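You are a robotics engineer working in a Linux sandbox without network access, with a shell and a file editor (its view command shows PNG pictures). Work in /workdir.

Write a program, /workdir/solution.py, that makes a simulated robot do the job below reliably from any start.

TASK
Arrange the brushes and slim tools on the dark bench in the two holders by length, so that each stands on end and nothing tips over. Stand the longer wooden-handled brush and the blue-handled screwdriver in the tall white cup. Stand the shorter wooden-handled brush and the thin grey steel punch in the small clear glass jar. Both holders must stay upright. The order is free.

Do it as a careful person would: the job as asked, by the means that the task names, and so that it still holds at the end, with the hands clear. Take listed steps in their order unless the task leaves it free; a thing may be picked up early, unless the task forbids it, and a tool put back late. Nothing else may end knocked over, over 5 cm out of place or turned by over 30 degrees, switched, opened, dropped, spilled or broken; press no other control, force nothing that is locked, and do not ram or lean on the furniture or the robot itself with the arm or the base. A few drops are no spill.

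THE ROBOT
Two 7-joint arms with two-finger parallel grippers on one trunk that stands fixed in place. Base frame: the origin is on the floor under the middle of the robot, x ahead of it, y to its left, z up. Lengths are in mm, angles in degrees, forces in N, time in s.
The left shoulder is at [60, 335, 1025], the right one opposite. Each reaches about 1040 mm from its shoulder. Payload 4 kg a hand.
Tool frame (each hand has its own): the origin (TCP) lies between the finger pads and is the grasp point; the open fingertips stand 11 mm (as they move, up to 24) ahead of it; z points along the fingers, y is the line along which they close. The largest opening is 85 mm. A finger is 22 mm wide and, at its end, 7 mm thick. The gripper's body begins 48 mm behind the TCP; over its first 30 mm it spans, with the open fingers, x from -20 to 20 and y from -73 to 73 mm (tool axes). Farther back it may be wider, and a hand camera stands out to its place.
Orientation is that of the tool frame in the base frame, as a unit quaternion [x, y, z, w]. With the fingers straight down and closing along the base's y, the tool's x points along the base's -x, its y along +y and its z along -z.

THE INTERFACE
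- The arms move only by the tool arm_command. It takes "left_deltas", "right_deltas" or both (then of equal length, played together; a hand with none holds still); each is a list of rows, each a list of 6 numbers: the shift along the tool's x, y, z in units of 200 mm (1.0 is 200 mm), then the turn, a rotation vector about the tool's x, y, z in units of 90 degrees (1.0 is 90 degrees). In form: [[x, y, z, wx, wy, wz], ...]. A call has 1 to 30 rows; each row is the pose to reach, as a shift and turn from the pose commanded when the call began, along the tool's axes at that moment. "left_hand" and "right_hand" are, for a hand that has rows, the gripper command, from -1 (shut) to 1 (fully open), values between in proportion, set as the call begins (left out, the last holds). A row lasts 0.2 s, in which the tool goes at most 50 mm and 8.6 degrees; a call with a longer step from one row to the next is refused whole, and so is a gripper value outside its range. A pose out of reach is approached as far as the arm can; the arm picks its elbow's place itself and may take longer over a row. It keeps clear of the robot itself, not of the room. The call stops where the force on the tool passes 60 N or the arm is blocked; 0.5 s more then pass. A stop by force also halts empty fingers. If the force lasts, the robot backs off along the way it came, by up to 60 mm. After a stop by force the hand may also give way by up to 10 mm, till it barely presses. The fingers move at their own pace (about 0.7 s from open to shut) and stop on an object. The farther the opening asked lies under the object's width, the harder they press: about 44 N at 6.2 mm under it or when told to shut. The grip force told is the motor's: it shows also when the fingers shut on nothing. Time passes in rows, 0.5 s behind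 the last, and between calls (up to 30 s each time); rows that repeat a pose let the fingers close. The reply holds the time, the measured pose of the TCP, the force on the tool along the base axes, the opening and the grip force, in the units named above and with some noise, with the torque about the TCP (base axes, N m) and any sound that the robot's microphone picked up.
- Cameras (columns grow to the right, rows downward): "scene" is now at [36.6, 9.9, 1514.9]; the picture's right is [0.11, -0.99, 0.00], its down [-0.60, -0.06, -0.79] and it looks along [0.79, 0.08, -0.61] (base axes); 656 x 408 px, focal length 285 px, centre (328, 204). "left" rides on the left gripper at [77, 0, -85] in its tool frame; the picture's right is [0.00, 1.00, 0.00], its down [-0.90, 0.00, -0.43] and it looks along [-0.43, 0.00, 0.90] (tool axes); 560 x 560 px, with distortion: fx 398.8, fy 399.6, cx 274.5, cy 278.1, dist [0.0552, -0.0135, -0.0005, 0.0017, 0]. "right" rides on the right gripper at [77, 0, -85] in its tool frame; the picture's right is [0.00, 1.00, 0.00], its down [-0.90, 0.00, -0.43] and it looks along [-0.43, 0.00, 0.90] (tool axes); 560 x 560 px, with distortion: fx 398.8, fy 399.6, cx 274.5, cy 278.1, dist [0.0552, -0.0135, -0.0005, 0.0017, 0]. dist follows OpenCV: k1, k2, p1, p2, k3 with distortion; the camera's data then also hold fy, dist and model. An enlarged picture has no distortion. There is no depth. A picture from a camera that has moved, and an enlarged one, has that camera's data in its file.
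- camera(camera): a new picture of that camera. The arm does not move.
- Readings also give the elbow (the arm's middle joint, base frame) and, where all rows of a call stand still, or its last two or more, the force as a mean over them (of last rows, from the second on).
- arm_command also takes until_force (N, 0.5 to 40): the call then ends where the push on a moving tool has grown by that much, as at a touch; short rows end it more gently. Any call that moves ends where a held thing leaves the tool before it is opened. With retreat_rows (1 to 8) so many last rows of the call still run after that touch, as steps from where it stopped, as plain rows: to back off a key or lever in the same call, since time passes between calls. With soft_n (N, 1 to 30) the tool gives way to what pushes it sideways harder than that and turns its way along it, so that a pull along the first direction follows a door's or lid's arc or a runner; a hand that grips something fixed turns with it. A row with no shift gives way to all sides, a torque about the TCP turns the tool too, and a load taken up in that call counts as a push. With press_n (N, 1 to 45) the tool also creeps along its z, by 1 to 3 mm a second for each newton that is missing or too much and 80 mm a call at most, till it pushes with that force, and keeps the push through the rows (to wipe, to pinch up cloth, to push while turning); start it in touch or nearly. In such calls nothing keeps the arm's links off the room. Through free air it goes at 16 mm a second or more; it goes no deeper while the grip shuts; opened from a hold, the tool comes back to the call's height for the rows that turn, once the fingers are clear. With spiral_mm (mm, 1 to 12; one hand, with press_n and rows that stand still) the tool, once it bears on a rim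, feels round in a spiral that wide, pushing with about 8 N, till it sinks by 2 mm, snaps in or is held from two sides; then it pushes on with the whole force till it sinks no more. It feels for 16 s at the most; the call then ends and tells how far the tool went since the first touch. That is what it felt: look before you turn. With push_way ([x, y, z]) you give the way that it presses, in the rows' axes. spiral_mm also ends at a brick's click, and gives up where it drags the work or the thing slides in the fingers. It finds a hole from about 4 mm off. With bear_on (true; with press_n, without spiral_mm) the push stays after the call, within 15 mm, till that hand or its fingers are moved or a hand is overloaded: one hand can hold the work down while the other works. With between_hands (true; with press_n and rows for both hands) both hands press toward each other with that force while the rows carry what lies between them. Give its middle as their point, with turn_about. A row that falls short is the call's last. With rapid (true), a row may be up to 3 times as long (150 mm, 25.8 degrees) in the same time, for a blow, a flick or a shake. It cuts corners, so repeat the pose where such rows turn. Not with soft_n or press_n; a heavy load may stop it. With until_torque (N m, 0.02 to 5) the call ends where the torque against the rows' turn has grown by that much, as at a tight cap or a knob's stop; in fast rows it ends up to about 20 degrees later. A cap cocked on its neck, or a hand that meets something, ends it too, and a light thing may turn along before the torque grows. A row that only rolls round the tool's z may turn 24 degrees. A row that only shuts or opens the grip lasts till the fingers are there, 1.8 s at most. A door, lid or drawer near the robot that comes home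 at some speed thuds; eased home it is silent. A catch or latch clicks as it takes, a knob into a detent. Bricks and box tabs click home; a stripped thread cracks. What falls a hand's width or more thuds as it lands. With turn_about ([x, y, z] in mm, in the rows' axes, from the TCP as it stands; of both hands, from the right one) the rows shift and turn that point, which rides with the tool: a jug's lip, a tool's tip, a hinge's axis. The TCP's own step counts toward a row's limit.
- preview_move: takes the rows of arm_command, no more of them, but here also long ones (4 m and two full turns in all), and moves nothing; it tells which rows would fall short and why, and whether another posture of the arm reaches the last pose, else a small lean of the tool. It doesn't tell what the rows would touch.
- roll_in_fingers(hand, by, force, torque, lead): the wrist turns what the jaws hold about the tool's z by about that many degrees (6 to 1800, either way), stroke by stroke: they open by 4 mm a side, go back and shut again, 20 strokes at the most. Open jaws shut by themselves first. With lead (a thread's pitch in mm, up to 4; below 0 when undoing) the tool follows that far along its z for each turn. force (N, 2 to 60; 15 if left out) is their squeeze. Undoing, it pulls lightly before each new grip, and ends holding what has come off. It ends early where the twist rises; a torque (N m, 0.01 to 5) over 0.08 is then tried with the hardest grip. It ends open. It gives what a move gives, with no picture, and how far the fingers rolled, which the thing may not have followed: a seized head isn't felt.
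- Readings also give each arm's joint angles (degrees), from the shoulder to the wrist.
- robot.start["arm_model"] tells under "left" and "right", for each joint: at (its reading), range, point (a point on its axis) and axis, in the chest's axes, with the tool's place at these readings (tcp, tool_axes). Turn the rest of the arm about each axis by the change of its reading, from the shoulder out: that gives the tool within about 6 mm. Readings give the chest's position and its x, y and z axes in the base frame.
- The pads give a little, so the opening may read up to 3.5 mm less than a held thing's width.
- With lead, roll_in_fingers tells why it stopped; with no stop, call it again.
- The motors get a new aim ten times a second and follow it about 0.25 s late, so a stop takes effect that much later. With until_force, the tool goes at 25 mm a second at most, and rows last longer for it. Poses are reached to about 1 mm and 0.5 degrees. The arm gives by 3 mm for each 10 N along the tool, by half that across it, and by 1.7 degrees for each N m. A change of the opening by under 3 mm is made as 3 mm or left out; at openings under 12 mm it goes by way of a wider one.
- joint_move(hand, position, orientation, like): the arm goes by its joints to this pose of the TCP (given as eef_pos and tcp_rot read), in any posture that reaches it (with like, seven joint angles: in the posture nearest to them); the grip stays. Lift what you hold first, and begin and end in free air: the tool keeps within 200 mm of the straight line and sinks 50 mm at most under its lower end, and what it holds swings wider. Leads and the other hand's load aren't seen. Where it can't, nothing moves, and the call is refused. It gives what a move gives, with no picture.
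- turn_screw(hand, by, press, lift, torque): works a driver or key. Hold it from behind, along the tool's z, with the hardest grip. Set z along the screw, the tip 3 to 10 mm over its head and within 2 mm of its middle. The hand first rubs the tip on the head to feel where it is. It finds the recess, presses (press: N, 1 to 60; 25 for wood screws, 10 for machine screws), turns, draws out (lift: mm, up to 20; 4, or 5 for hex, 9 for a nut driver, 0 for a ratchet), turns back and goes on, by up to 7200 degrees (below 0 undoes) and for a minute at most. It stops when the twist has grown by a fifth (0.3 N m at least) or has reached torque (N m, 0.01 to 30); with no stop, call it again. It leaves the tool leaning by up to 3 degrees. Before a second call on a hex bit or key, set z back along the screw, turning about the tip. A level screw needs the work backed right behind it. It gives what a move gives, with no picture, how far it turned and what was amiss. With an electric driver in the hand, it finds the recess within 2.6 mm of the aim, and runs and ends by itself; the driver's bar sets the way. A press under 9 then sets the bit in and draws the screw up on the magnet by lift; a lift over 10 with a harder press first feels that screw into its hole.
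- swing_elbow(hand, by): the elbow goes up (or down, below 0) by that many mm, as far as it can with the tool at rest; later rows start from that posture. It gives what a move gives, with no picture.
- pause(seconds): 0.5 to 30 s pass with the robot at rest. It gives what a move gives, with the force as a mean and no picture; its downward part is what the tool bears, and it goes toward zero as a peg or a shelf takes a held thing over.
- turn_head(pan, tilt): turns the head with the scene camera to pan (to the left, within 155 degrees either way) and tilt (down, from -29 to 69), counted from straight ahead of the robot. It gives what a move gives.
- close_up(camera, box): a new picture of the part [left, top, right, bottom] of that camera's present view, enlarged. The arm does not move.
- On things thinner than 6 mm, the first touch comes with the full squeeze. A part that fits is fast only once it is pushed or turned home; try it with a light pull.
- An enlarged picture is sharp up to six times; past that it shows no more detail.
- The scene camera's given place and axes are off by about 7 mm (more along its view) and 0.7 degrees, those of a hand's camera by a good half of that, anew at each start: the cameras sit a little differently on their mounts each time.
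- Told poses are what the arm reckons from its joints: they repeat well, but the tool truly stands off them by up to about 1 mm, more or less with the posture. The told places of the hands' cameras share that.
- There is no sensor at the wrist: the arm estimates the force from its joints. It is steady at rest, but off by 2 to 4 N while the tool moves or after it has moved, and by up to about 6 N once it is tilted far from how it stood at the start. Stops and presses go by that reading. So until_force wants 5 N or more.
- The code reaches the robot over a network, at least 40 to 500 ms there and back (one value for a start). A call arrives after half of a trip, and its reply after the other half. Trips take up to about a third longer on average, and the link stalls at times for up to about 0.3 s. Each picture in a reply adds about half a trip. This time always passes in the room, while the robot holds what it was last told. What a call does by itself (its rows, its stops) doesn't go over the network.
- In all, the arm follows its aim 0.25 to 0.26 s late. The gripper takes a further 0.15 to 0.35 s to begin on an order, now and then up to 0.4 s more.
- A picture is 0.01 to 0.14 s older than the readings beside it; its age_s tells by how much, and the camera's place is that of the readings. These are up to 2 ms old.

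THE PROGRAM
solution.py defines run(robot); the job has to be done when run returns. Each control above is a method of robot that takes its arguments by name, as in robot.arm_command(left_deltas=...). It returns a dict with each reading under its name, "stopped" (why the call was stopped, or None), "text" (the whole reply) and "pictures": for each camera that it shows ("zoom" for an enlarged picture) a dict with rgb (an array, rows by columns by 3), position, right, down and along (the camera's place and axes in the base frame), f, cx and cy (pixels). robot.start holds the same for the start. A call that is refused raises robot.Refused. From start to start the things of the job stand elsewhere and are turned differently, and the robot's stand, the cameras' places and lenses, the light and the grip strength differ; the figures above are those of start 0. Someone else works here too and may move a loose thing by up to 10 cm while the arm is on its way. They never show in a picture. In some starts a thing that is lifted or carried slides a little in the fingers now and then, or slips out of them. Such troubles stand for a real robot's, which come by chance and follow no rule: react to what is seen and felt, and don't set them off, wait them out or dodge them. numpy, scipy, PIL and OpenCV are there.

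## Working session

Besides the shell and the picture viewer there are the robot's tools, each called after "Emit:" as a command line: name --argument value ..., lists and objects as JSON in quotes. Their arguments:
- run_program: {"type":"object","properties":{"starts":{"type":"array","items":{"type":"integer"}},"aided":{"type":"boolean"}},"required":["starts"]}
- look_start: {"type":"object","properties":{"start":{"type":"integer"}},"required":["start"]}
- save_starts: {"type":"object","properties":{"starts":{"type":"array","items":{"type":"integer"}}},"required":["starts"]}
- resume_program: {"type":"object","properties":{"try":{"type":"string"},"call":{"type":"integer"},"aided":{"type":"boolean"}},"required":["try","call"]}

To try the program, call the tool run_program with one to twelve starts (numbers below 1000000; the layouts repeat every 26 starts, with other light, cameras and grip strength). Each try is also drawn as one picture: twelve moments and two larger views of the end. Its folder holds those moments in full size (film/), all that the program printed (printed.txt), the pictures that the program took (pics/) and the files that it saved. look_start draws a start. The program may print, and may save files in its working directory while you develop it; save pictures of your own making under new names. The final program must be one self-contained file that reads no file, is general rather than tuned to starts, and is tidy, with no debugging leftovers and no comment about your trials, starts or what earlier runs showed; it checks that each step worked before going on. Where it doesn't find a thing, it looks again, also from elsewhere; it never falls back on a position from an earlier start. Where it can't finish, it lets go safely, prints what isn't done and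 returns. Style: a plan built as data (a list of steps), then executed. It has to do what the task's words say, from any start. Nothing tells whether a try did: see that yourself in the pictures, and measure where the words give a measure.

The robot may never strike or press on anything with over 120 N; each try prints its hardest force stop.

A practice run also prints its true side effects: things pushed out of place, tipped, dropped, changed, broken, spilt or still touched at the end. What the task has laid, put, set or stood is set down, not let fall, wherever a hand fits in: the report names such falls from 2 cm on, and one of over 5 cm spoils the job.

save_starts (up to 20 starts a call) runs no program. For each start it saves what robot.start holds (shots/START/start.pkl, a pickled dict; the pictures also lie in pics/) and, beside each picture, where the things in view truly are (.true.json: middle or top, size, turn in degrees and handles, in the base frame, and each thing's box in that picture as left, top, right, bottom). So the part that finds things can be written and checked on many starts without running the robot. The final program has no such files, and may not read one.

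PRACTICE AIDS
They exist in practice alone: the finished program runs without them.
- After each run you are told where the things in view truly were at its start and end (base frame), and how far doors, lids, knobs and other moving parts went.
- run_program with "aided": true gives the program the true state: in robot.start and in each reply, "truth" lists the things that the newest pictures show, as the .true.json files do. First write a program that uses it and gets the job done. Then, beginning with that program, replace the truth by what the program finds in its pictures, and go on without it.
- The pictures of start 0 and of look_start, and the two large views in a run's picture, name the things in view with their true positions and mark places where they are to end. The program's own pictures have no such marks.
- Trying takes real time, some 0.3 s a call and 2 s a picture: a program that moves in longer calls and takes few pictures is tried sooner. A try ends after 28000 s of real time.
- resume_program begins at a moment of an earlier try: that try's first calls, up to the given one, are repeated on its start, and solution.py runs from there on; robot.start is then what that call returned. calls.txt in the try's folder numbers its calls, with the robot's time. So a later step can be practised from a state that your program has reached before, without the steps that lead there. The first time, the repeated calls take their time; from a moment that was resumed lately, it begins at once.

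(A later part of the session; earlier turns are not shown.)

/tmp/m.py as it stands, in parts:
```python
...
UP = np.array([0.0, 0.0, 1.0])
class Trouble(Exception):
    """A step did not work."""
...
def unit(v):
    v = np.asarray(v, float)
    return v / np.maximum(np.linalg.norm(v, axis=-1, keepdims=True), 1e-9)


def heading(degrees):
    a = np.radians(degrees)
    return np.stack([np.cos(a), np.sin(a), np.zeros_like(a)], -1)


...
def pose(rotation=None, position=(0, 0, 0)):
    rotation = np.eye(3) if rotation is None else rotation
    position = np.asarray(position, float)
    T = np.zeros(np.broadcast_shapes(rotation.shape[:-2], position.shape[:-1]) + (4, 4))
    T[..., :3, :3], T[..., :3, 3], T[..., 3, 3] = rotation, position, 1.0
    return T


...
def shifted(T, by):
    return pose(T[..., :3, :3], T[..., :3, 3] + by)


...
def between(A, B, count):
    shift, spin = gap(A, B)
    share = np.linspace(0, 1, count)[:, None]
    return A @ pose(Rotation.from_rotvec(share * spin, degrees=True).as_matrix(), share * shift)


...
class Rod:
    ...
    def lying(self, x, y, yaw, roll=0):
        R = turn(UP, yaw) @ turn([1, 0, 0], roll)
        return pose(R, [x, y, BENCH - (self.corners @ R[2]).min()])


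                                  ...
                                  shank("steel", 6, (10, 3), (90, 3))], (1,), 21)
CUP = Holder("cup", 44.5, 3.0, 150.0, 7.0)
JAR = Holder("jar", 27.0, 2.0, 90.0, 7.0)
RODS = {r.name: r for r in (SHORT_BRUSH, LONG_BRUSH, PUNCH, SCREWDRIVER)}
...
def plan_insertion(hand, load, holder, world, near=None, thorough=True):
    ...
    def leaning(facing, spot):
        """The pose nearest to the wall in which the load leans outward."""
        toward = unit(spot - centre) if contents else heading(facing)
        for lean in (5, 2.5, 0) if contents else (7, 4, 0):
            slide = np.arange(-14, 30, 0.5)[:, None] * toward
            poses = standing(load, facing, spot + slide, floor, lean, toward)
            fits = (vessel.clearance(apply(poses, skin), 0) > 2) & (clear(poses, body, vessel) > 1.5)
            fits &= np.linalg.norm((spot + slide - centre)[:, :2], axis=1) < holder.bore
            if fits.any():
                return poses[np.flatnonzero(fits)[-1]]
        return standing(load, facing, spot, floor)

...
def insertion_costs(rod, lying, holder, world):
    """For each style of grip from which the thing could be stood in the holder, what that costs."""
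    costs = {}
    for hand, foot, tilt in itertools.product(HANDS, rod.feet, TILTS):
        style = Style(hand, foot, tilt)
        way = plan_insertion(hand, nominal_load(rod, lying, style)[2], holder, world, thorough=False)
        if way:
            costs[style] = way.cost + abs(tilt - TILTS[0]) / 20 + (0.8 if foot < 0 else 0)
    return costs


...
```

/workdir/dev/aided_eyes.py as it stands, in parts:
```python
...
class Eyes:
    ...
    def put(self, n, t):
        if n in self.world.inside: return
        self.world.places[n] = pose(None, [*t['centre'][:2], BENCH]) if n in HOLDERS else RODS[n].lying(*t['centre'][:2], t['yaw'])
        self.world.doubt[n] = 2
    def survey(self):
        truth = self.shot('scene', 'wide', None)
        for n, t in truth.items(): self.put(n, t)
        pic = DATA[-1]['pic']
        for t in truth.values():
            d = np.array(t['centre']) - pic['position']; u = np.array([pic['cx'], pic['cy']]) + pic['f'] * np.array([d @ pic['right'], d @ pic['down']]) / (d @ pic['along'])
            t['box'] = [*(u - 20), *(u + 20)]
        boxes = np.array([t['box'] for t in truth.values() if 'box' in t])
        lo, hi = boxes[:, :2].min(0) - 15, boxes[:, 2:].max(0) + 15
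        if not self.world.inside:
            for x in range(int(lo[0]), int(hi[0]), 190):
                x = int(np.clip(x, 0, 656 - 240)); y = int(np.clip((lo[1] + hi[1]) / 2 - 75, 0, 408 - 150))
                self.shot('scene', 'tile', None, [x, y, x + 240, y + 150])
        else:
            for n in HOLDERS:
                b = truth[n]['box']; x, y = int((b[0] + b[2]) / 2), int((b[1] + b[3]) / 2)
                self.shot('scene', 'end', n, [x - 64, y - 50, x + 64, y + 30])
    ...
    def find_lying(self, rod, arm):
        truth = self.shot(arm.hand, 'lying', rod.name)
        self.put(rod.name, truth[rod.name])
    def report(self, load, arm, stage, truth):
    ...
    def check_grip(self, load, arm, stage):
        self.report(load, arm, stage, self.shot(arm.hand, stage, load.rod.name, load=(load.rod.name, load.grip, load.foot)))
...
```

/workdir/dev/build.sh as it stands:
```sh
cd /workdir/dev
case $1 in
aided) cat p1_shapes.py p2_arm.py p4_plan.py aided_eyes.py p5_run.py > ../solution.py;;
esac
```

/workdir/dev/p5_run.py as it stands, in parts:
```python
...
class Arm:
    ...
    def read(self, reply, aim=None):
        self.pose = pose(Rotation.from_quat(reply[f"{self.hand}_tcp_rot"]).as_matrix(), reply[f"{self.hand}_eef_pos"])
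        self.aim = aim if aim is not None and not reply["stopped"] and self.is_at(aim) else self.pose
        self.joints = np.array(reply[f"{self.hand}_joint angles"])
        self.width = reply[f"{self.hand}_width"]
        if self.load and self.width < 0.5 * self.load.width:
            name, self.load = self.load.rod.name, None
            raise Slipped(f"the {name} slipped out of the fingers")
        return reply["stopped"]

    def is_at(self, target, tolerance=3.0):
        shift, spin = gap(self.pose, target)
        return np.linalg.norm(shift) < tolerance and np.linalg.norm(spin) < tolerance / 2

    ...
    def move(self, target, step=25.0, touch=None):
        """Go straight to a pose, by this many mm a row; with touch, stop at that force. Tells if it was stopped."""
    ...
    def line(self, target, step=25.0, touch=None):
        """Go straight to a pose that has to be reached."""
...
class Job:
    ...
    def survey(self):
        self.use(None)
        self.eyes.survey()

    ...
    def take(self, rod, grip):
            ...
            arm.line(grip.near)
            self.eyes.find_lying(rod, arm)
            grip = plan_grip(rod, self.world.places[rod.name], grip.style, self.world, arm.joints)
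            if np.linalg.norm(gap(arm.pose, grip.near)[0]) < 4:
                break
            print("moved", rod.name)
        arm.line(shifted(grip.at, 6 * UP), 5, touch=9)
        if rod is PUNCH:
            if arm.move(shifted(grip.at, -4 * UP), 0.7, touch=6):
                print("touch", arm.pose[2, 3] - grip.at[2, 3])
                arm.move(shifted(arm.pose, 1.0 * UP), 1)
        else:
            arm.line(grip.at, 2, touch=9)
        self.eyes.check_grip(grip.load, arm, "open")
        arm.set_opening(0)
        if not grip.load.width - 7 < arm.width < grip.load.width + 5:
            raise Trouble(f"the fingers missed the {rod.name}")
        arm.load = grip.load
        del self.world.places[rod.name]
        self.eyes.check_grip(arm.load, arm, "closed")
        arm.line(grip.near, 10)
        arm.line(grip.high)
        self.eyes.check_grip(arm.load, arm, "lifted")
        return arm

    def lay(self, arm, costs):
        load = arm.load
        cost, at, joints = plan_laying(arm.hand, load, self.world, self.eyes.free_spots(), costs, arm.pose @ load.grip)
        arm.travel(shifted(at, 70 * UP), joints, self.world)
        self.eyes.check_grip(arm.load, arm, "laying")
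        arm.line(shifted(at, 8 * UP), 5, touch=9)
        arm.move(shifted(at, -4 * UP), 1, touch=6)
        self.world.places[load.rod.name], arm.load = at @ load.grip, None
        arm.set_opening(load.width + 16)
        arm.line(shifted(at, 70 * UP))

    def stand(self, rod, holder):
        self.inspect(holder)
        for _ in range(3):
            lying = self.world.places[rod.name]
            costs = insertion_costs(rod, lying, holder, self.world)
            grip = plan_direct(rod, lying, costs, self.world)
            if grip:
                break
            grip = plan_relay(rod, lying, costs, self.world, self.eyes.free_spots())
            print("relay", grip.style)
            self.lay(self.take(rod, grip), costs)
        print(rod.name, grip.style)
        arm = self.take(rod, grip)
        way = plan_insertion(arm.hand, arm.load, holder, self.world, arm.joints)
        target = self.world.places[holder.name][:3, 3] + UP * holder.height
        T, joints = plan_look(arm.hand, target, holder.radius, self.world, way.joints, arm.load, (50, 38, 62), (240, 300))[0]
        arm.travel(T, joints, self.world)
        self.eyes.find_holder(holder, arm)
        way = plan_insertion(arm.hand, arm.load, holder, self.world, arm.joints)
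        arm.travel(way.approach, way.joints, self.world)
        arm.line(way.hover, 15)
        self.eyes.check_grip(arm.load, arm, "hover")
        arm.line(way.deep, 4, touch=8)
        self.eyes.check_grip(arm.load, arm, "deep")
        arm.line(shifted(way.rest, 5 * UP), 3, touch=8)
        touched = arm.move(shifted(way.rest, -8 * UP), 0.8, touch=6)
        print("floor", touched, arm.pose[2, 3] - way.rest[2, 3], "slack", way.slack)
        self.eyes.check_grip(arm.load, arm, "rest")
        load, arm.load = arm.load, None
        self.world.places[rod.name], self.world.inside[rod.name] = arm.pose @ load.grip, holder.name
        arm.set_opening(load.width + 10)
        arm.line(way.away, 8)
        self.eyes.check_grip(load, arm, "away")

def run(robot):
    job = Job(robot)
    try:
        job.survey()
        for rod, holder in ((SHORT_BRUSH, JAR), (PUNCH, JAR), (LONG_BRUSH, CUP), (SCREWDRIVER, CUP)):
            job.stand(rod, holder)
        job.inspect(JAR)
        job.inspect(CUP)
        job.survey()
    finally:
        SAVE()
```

View /workdir/v/a.png

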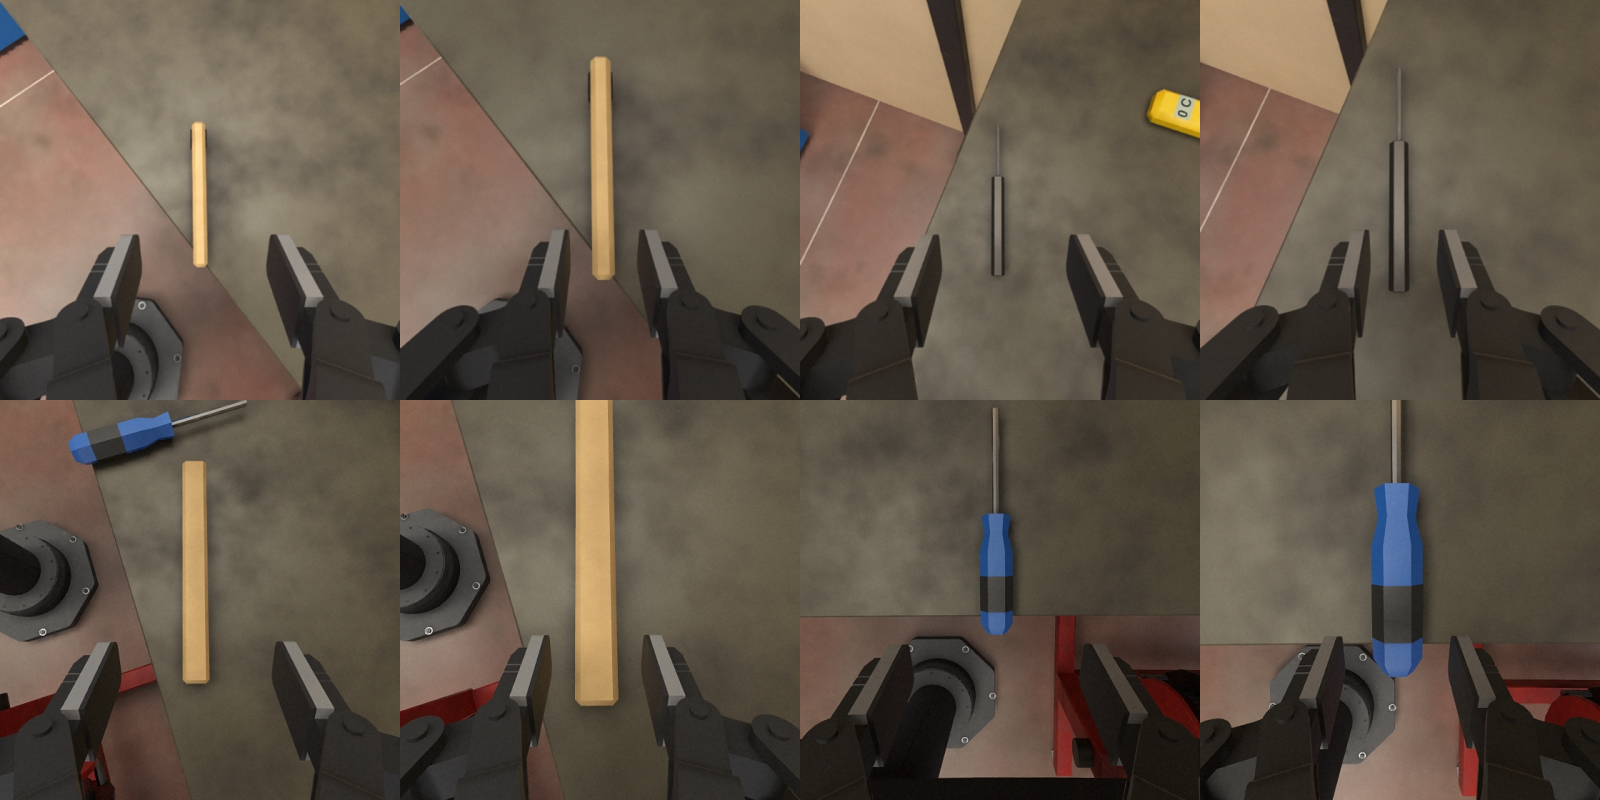

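View /workdir/v/b.png

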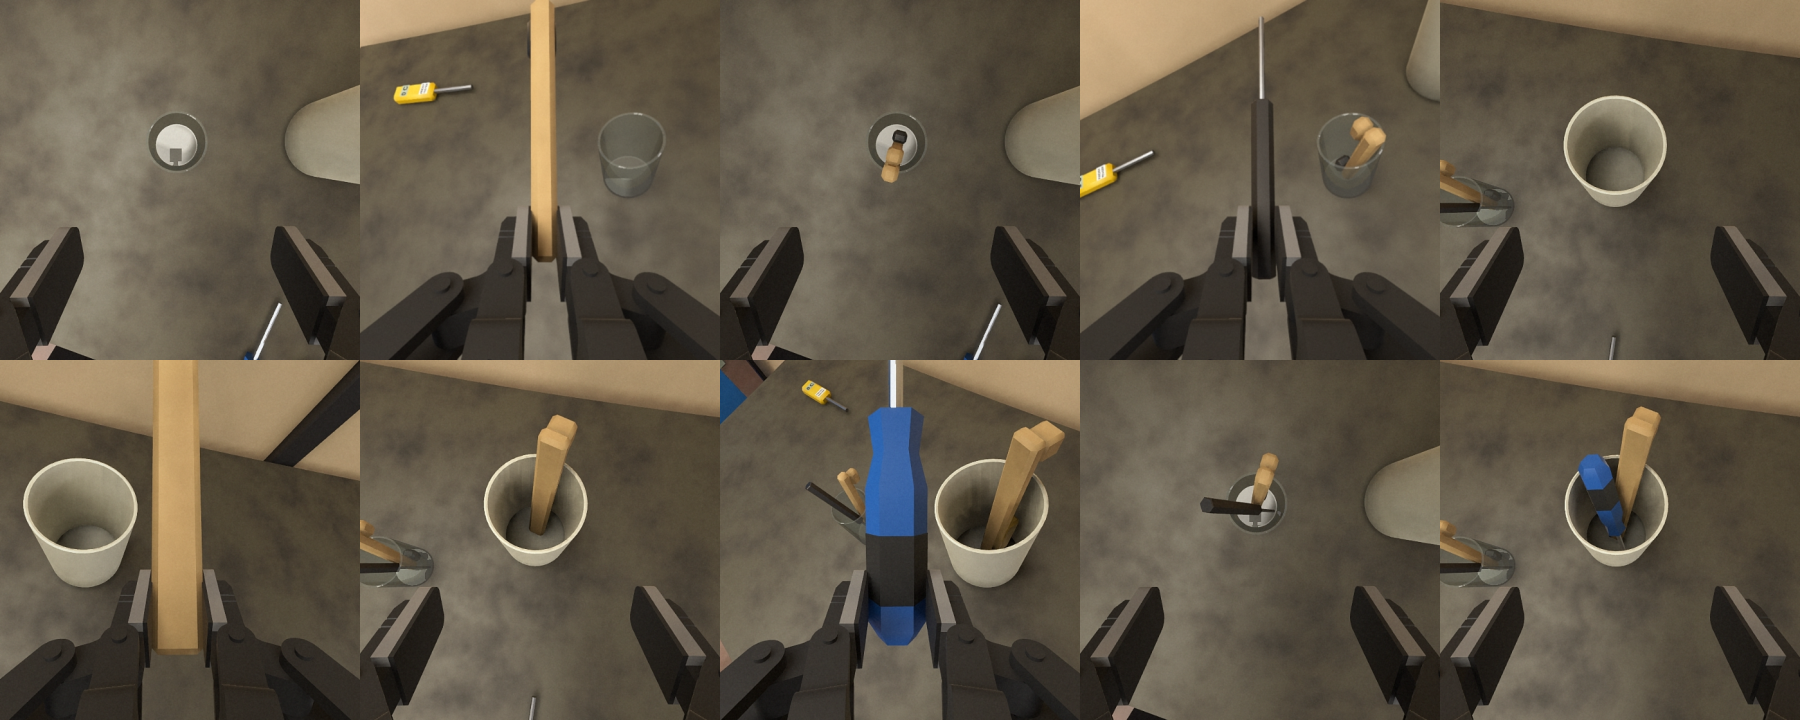

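View /workdir/v/c.png

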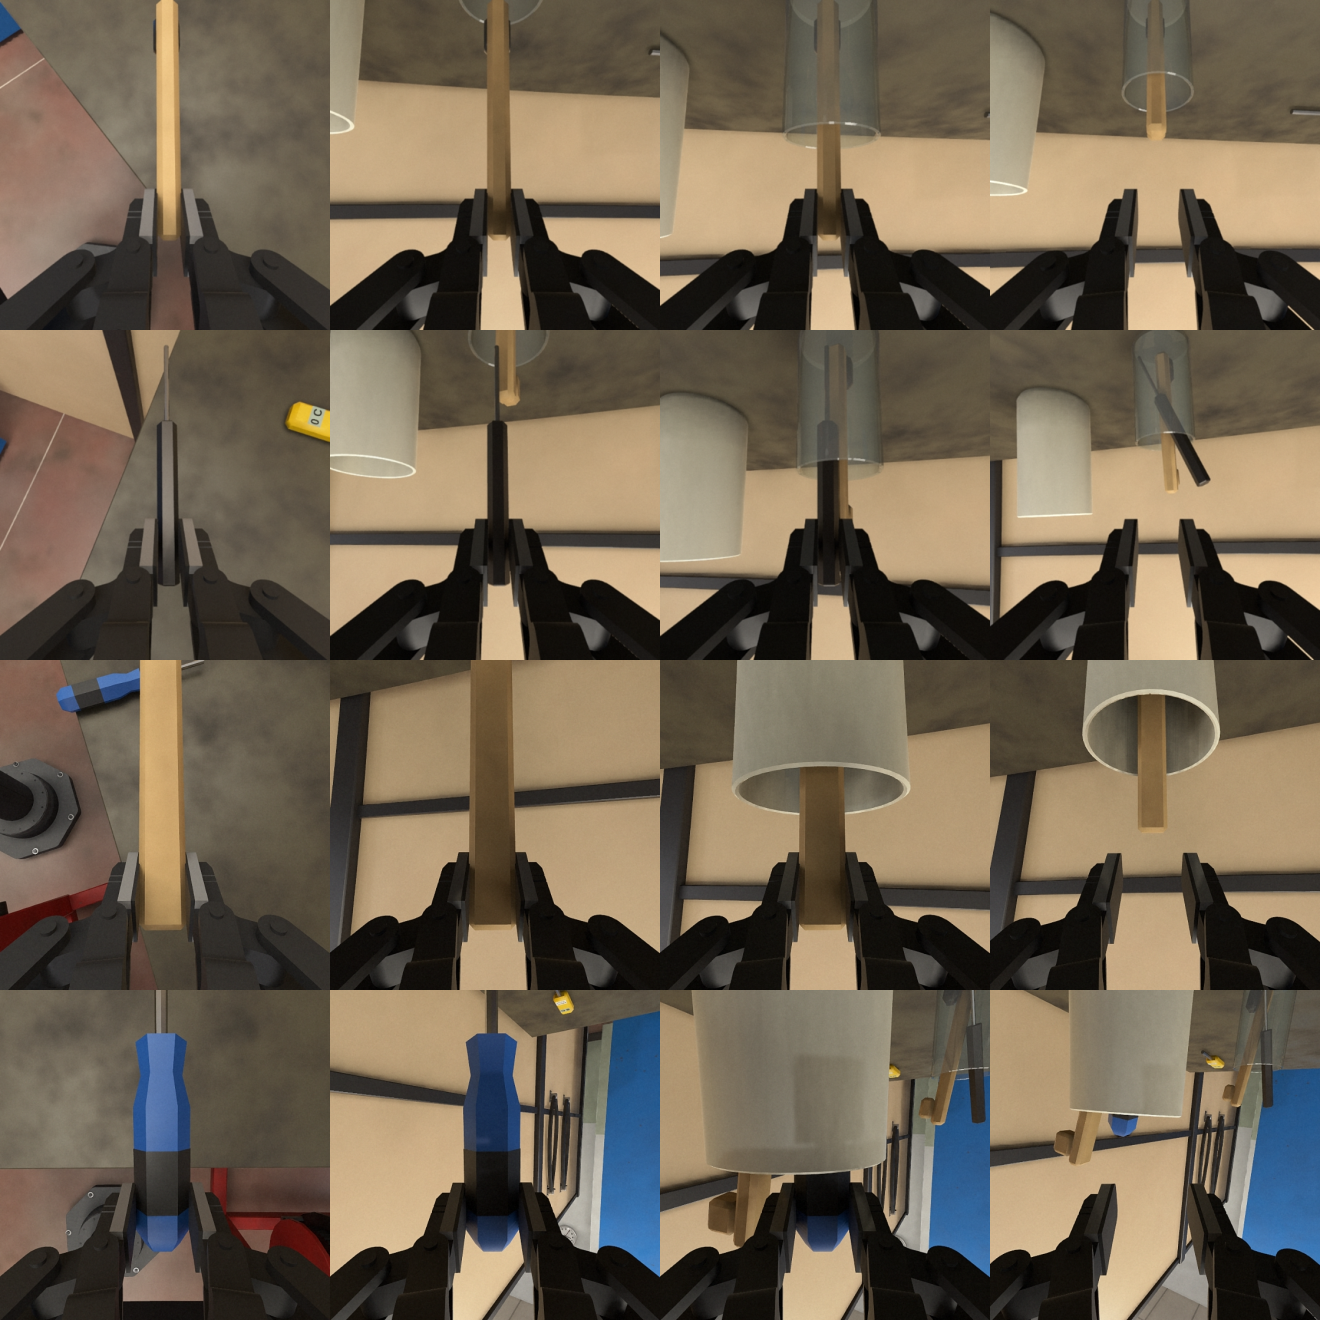

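```bash
cd /workdir/dev && python3 - <<'E'
import re
s=open('p1_shapes.py').read()
s=s.replace('3.0, 150.0, 7.0)','3.0, 150.0, 4.5)').replace('2.0, 90.0, 7.0)','2.0, 90.0, 4.5)')
open('p1_shapes.py','w').write(s)
s=open('p4_plan.py').read()
s=s.replace('''        """The pose nearest to the wall in which the load leans outward."""
        toward = unit(spot - centre) if contents else heading(facing)
        for lean in (5, 2.5, 0) if contents else (7, 4, 0):
''','''        """The pose nearest to the wall in which the load leans outward; the first thing leans to a side."""
        toward = unit(spot - centre) if contents else max(heading(facing + np.array([90, -90])), key=centre.dot)
        for lean in (5, 2.5, 0) if contents else (10, 8, 0):
''')
s=s.replace('(0.8 if foot < 0 else 0)','(0.0 if foot < 0 else 0)')
open('p4_plan.py','w').write(s)
s=open('p5_run.py').read()
s=s.replace('not reply["stopped"] and self.is_at(aim) else','not reply["stopped"] and self.is_at(aim, 10) else')
s=s.replace('''            if arm.move(shifted(grip.at, -4 * UP), 0.7, touch=6):
                print("touch", arm.pose[2, 3] - grip.at[2, 3])
                arm.move(shifted(arm.pose, 1.0 * UP), 1)
''','''            print("touch", arm.move(shifted(grip.at, -12 * UP), 0.7, touch=5) is not None, arm.pose[2, 3] - grip.at[2, 3])
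            arm.move(shifted(arm.pose, 1.0 * UP), 1)
''')
s=s.replace("arm.move(shifted(way.rest, -8 * UP), 0.8, touch=6)","arm.move(shifted(way.rest, -16 * UP), 0.8, touch=5) is not None")
s=s.replace("arm.move(shifted(at, -4 * UP), 1, touch=6)","arm.move(shifted(at, -14 * UP), 0.8, touch=5)")
s=s.replace('''        arm.line(way.deep, 4, touch=8)
''','''        arm.line(between(way.hover, way.deep, 3)[1], 4, touch=8)
        self.eyes.check_grip(arm.load, arm, "half")
        arm.line(way.deep, 4, touch=8)
''')
s=s.replace('''        arm.line(way.hover, 15)
''','''        self.eyes.check_grip(arm.load, arm, "approach")
        arm.line(way.hover, 15)
''')
s=s.replace('''            job.stand(rod, holder)
''','''            for attempt in range(3):
                try:
                    job.stand(rod, holder)
                    break
                except Trouble as trouble:
                    print("TROUBLE", trouble)
                    for arm in job.arms.values():
                        if arm.pose[2, 3] < 1150:
                            arm.move(shifted(arm.pose, (1150 - arm.pose[2, 3]) * UP), 10)
                        if arm.load:
                            job.lay(arm, job.costs)
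                            arm.move(shifted(arm.pose, 100 * UP), 10)
                    job.survey()
''')
s=s.replace("costs = insertion_costs(rod, lying, holder, self.world)","costs = self.costs = insertion_costs(rod, lying, holder, self.world)")
s=s.replace("        arm.line(grip.near, 10)\n","        arm.line(grip.near, 10)\n        self.eyes.check_grip(arm.load, arm, 'raised')\n")
open('p5_run.py','w').write(s)
s=open('aided_eyes.py').read()
s=s.replace("for n, t in truth.items(): self.put(n, t)\n","for n, t in truth.items(): self.put(n, t); print('   survey', n, t['centre'], t['yaw'], t['tilt'], t['foot_top_z'])\n")
s=s.replace("if not self.world.inside:","if len(self.world.inside) < 4:")
s=s.replace("        self.put(rod.name, truth[rod.name])","        if rod.name not in truth: raise Trouble('not seen')\n        self.put(rod.name, truth[rod.name])")
s=s.replace("        self.world.doubt[n] = 2\n","        if n in RODS and t['tilt'] > 45 and len(RODS[n].rolls) > 1: self.world.places[n] = RODS[n].lying(*t['centre'][:2], t['yaw'], 90 if t['tilt'] < 135 else 180)\n        self.world.doubt[n] = 2\n")
open('aided_eyes.py','w').write(s)
E
cat p1_shapes.py p2_arm.py p4_plan.py > /tmp/m.py && python3 t_plan.py 0 2 3 && bash build.sh aided && python3 -c "import ast;ast.parse(open('/workdir/solution.py').read())"
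```

```text
--- 0
 short brush  8 left 1 27 0 c1.0 [  9  29   0  80 -25  57  64] [  -3   49    0   54  -63   38 -104] slack 12.1 30 (3, 1) t 0.6 0.3
 punch        4 left 1 10 0 c3.9 [  3  41   0  53  -7  94 139] [ -8  56   0  58 -95  53 -68] slack 5.1 29 (3, 2) t 0.4 0.4
 long brush   18 right -1 35 0 c0.6 [-20  30   0  82 142 -62 -92] [ 41  38  28  50 138 -45  32] slack 24.5 52 (1, 2) t 1.0 0.3
 screwdriver  9 left 1 35 0 c0.4 [  4  18   0 101 139 -53 -91] [ -4  21   0  77 131 -48  66] slack 8.2 82 (2, 1) t 0.7 0.3
--- 2
 short brush  12 left 1 35 0 c0.3 [-26  38   0  67 -33  87 113] [ 18  39   0  67  53  40 109] slack 12.0 60 (2, 1) t 0.7 0.3
 punch        6 left 1 35 0 c0.7 [ -9  28  19  87 -41  42  57] [ -11   38    0   69  -55   40 -107] slack 6.1 60 (1, 1) t 0.4 0.3
 long brush   20 right 1 18 0 c1.2 [ 19  34   0  67  11  64 -36] [-19  33 -17  73 -62  91 -75] slack 24.5 97 (3, 2) t 1.4 0.7
 screwdriver  10 right 1 10 -12 c4.3 [26 53  0 28 -8 93 55] [115  45  77  99  45  48  78] slack 9.1 97 (2, 1) t 0.8 0.5
--- 3
 short brush  18 left 1 35 0 c0.7 [  22   31    0   80   36   76 -106] [27 28  0 86 60 69 75] slack 12.1 106 (1, 1) t 1.1 0.3
 punch        9 left 1 18 0 c1.6 [  10   35   16   67    1   95 -147] [-39  43   0  75 -69  91 -60] slack 5.8 106 (3, 1) t 0.6 0.5
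 long brush   14 right 1 35 0 c0.9 [ -34   26  -70  107 -124  -39  129] [  -1   37  -44   56 -124  -48  -39] slack 24.5 54 (3, 2) t 0.7 0.4
 screwdriver  8 left 1 18 0 c1.6 [ 4 18  0 93 -7 52 23] [  19   45    0   52  -64   28 -110] slack 8.3 32 (1, 1) t 0.6 0.2
```

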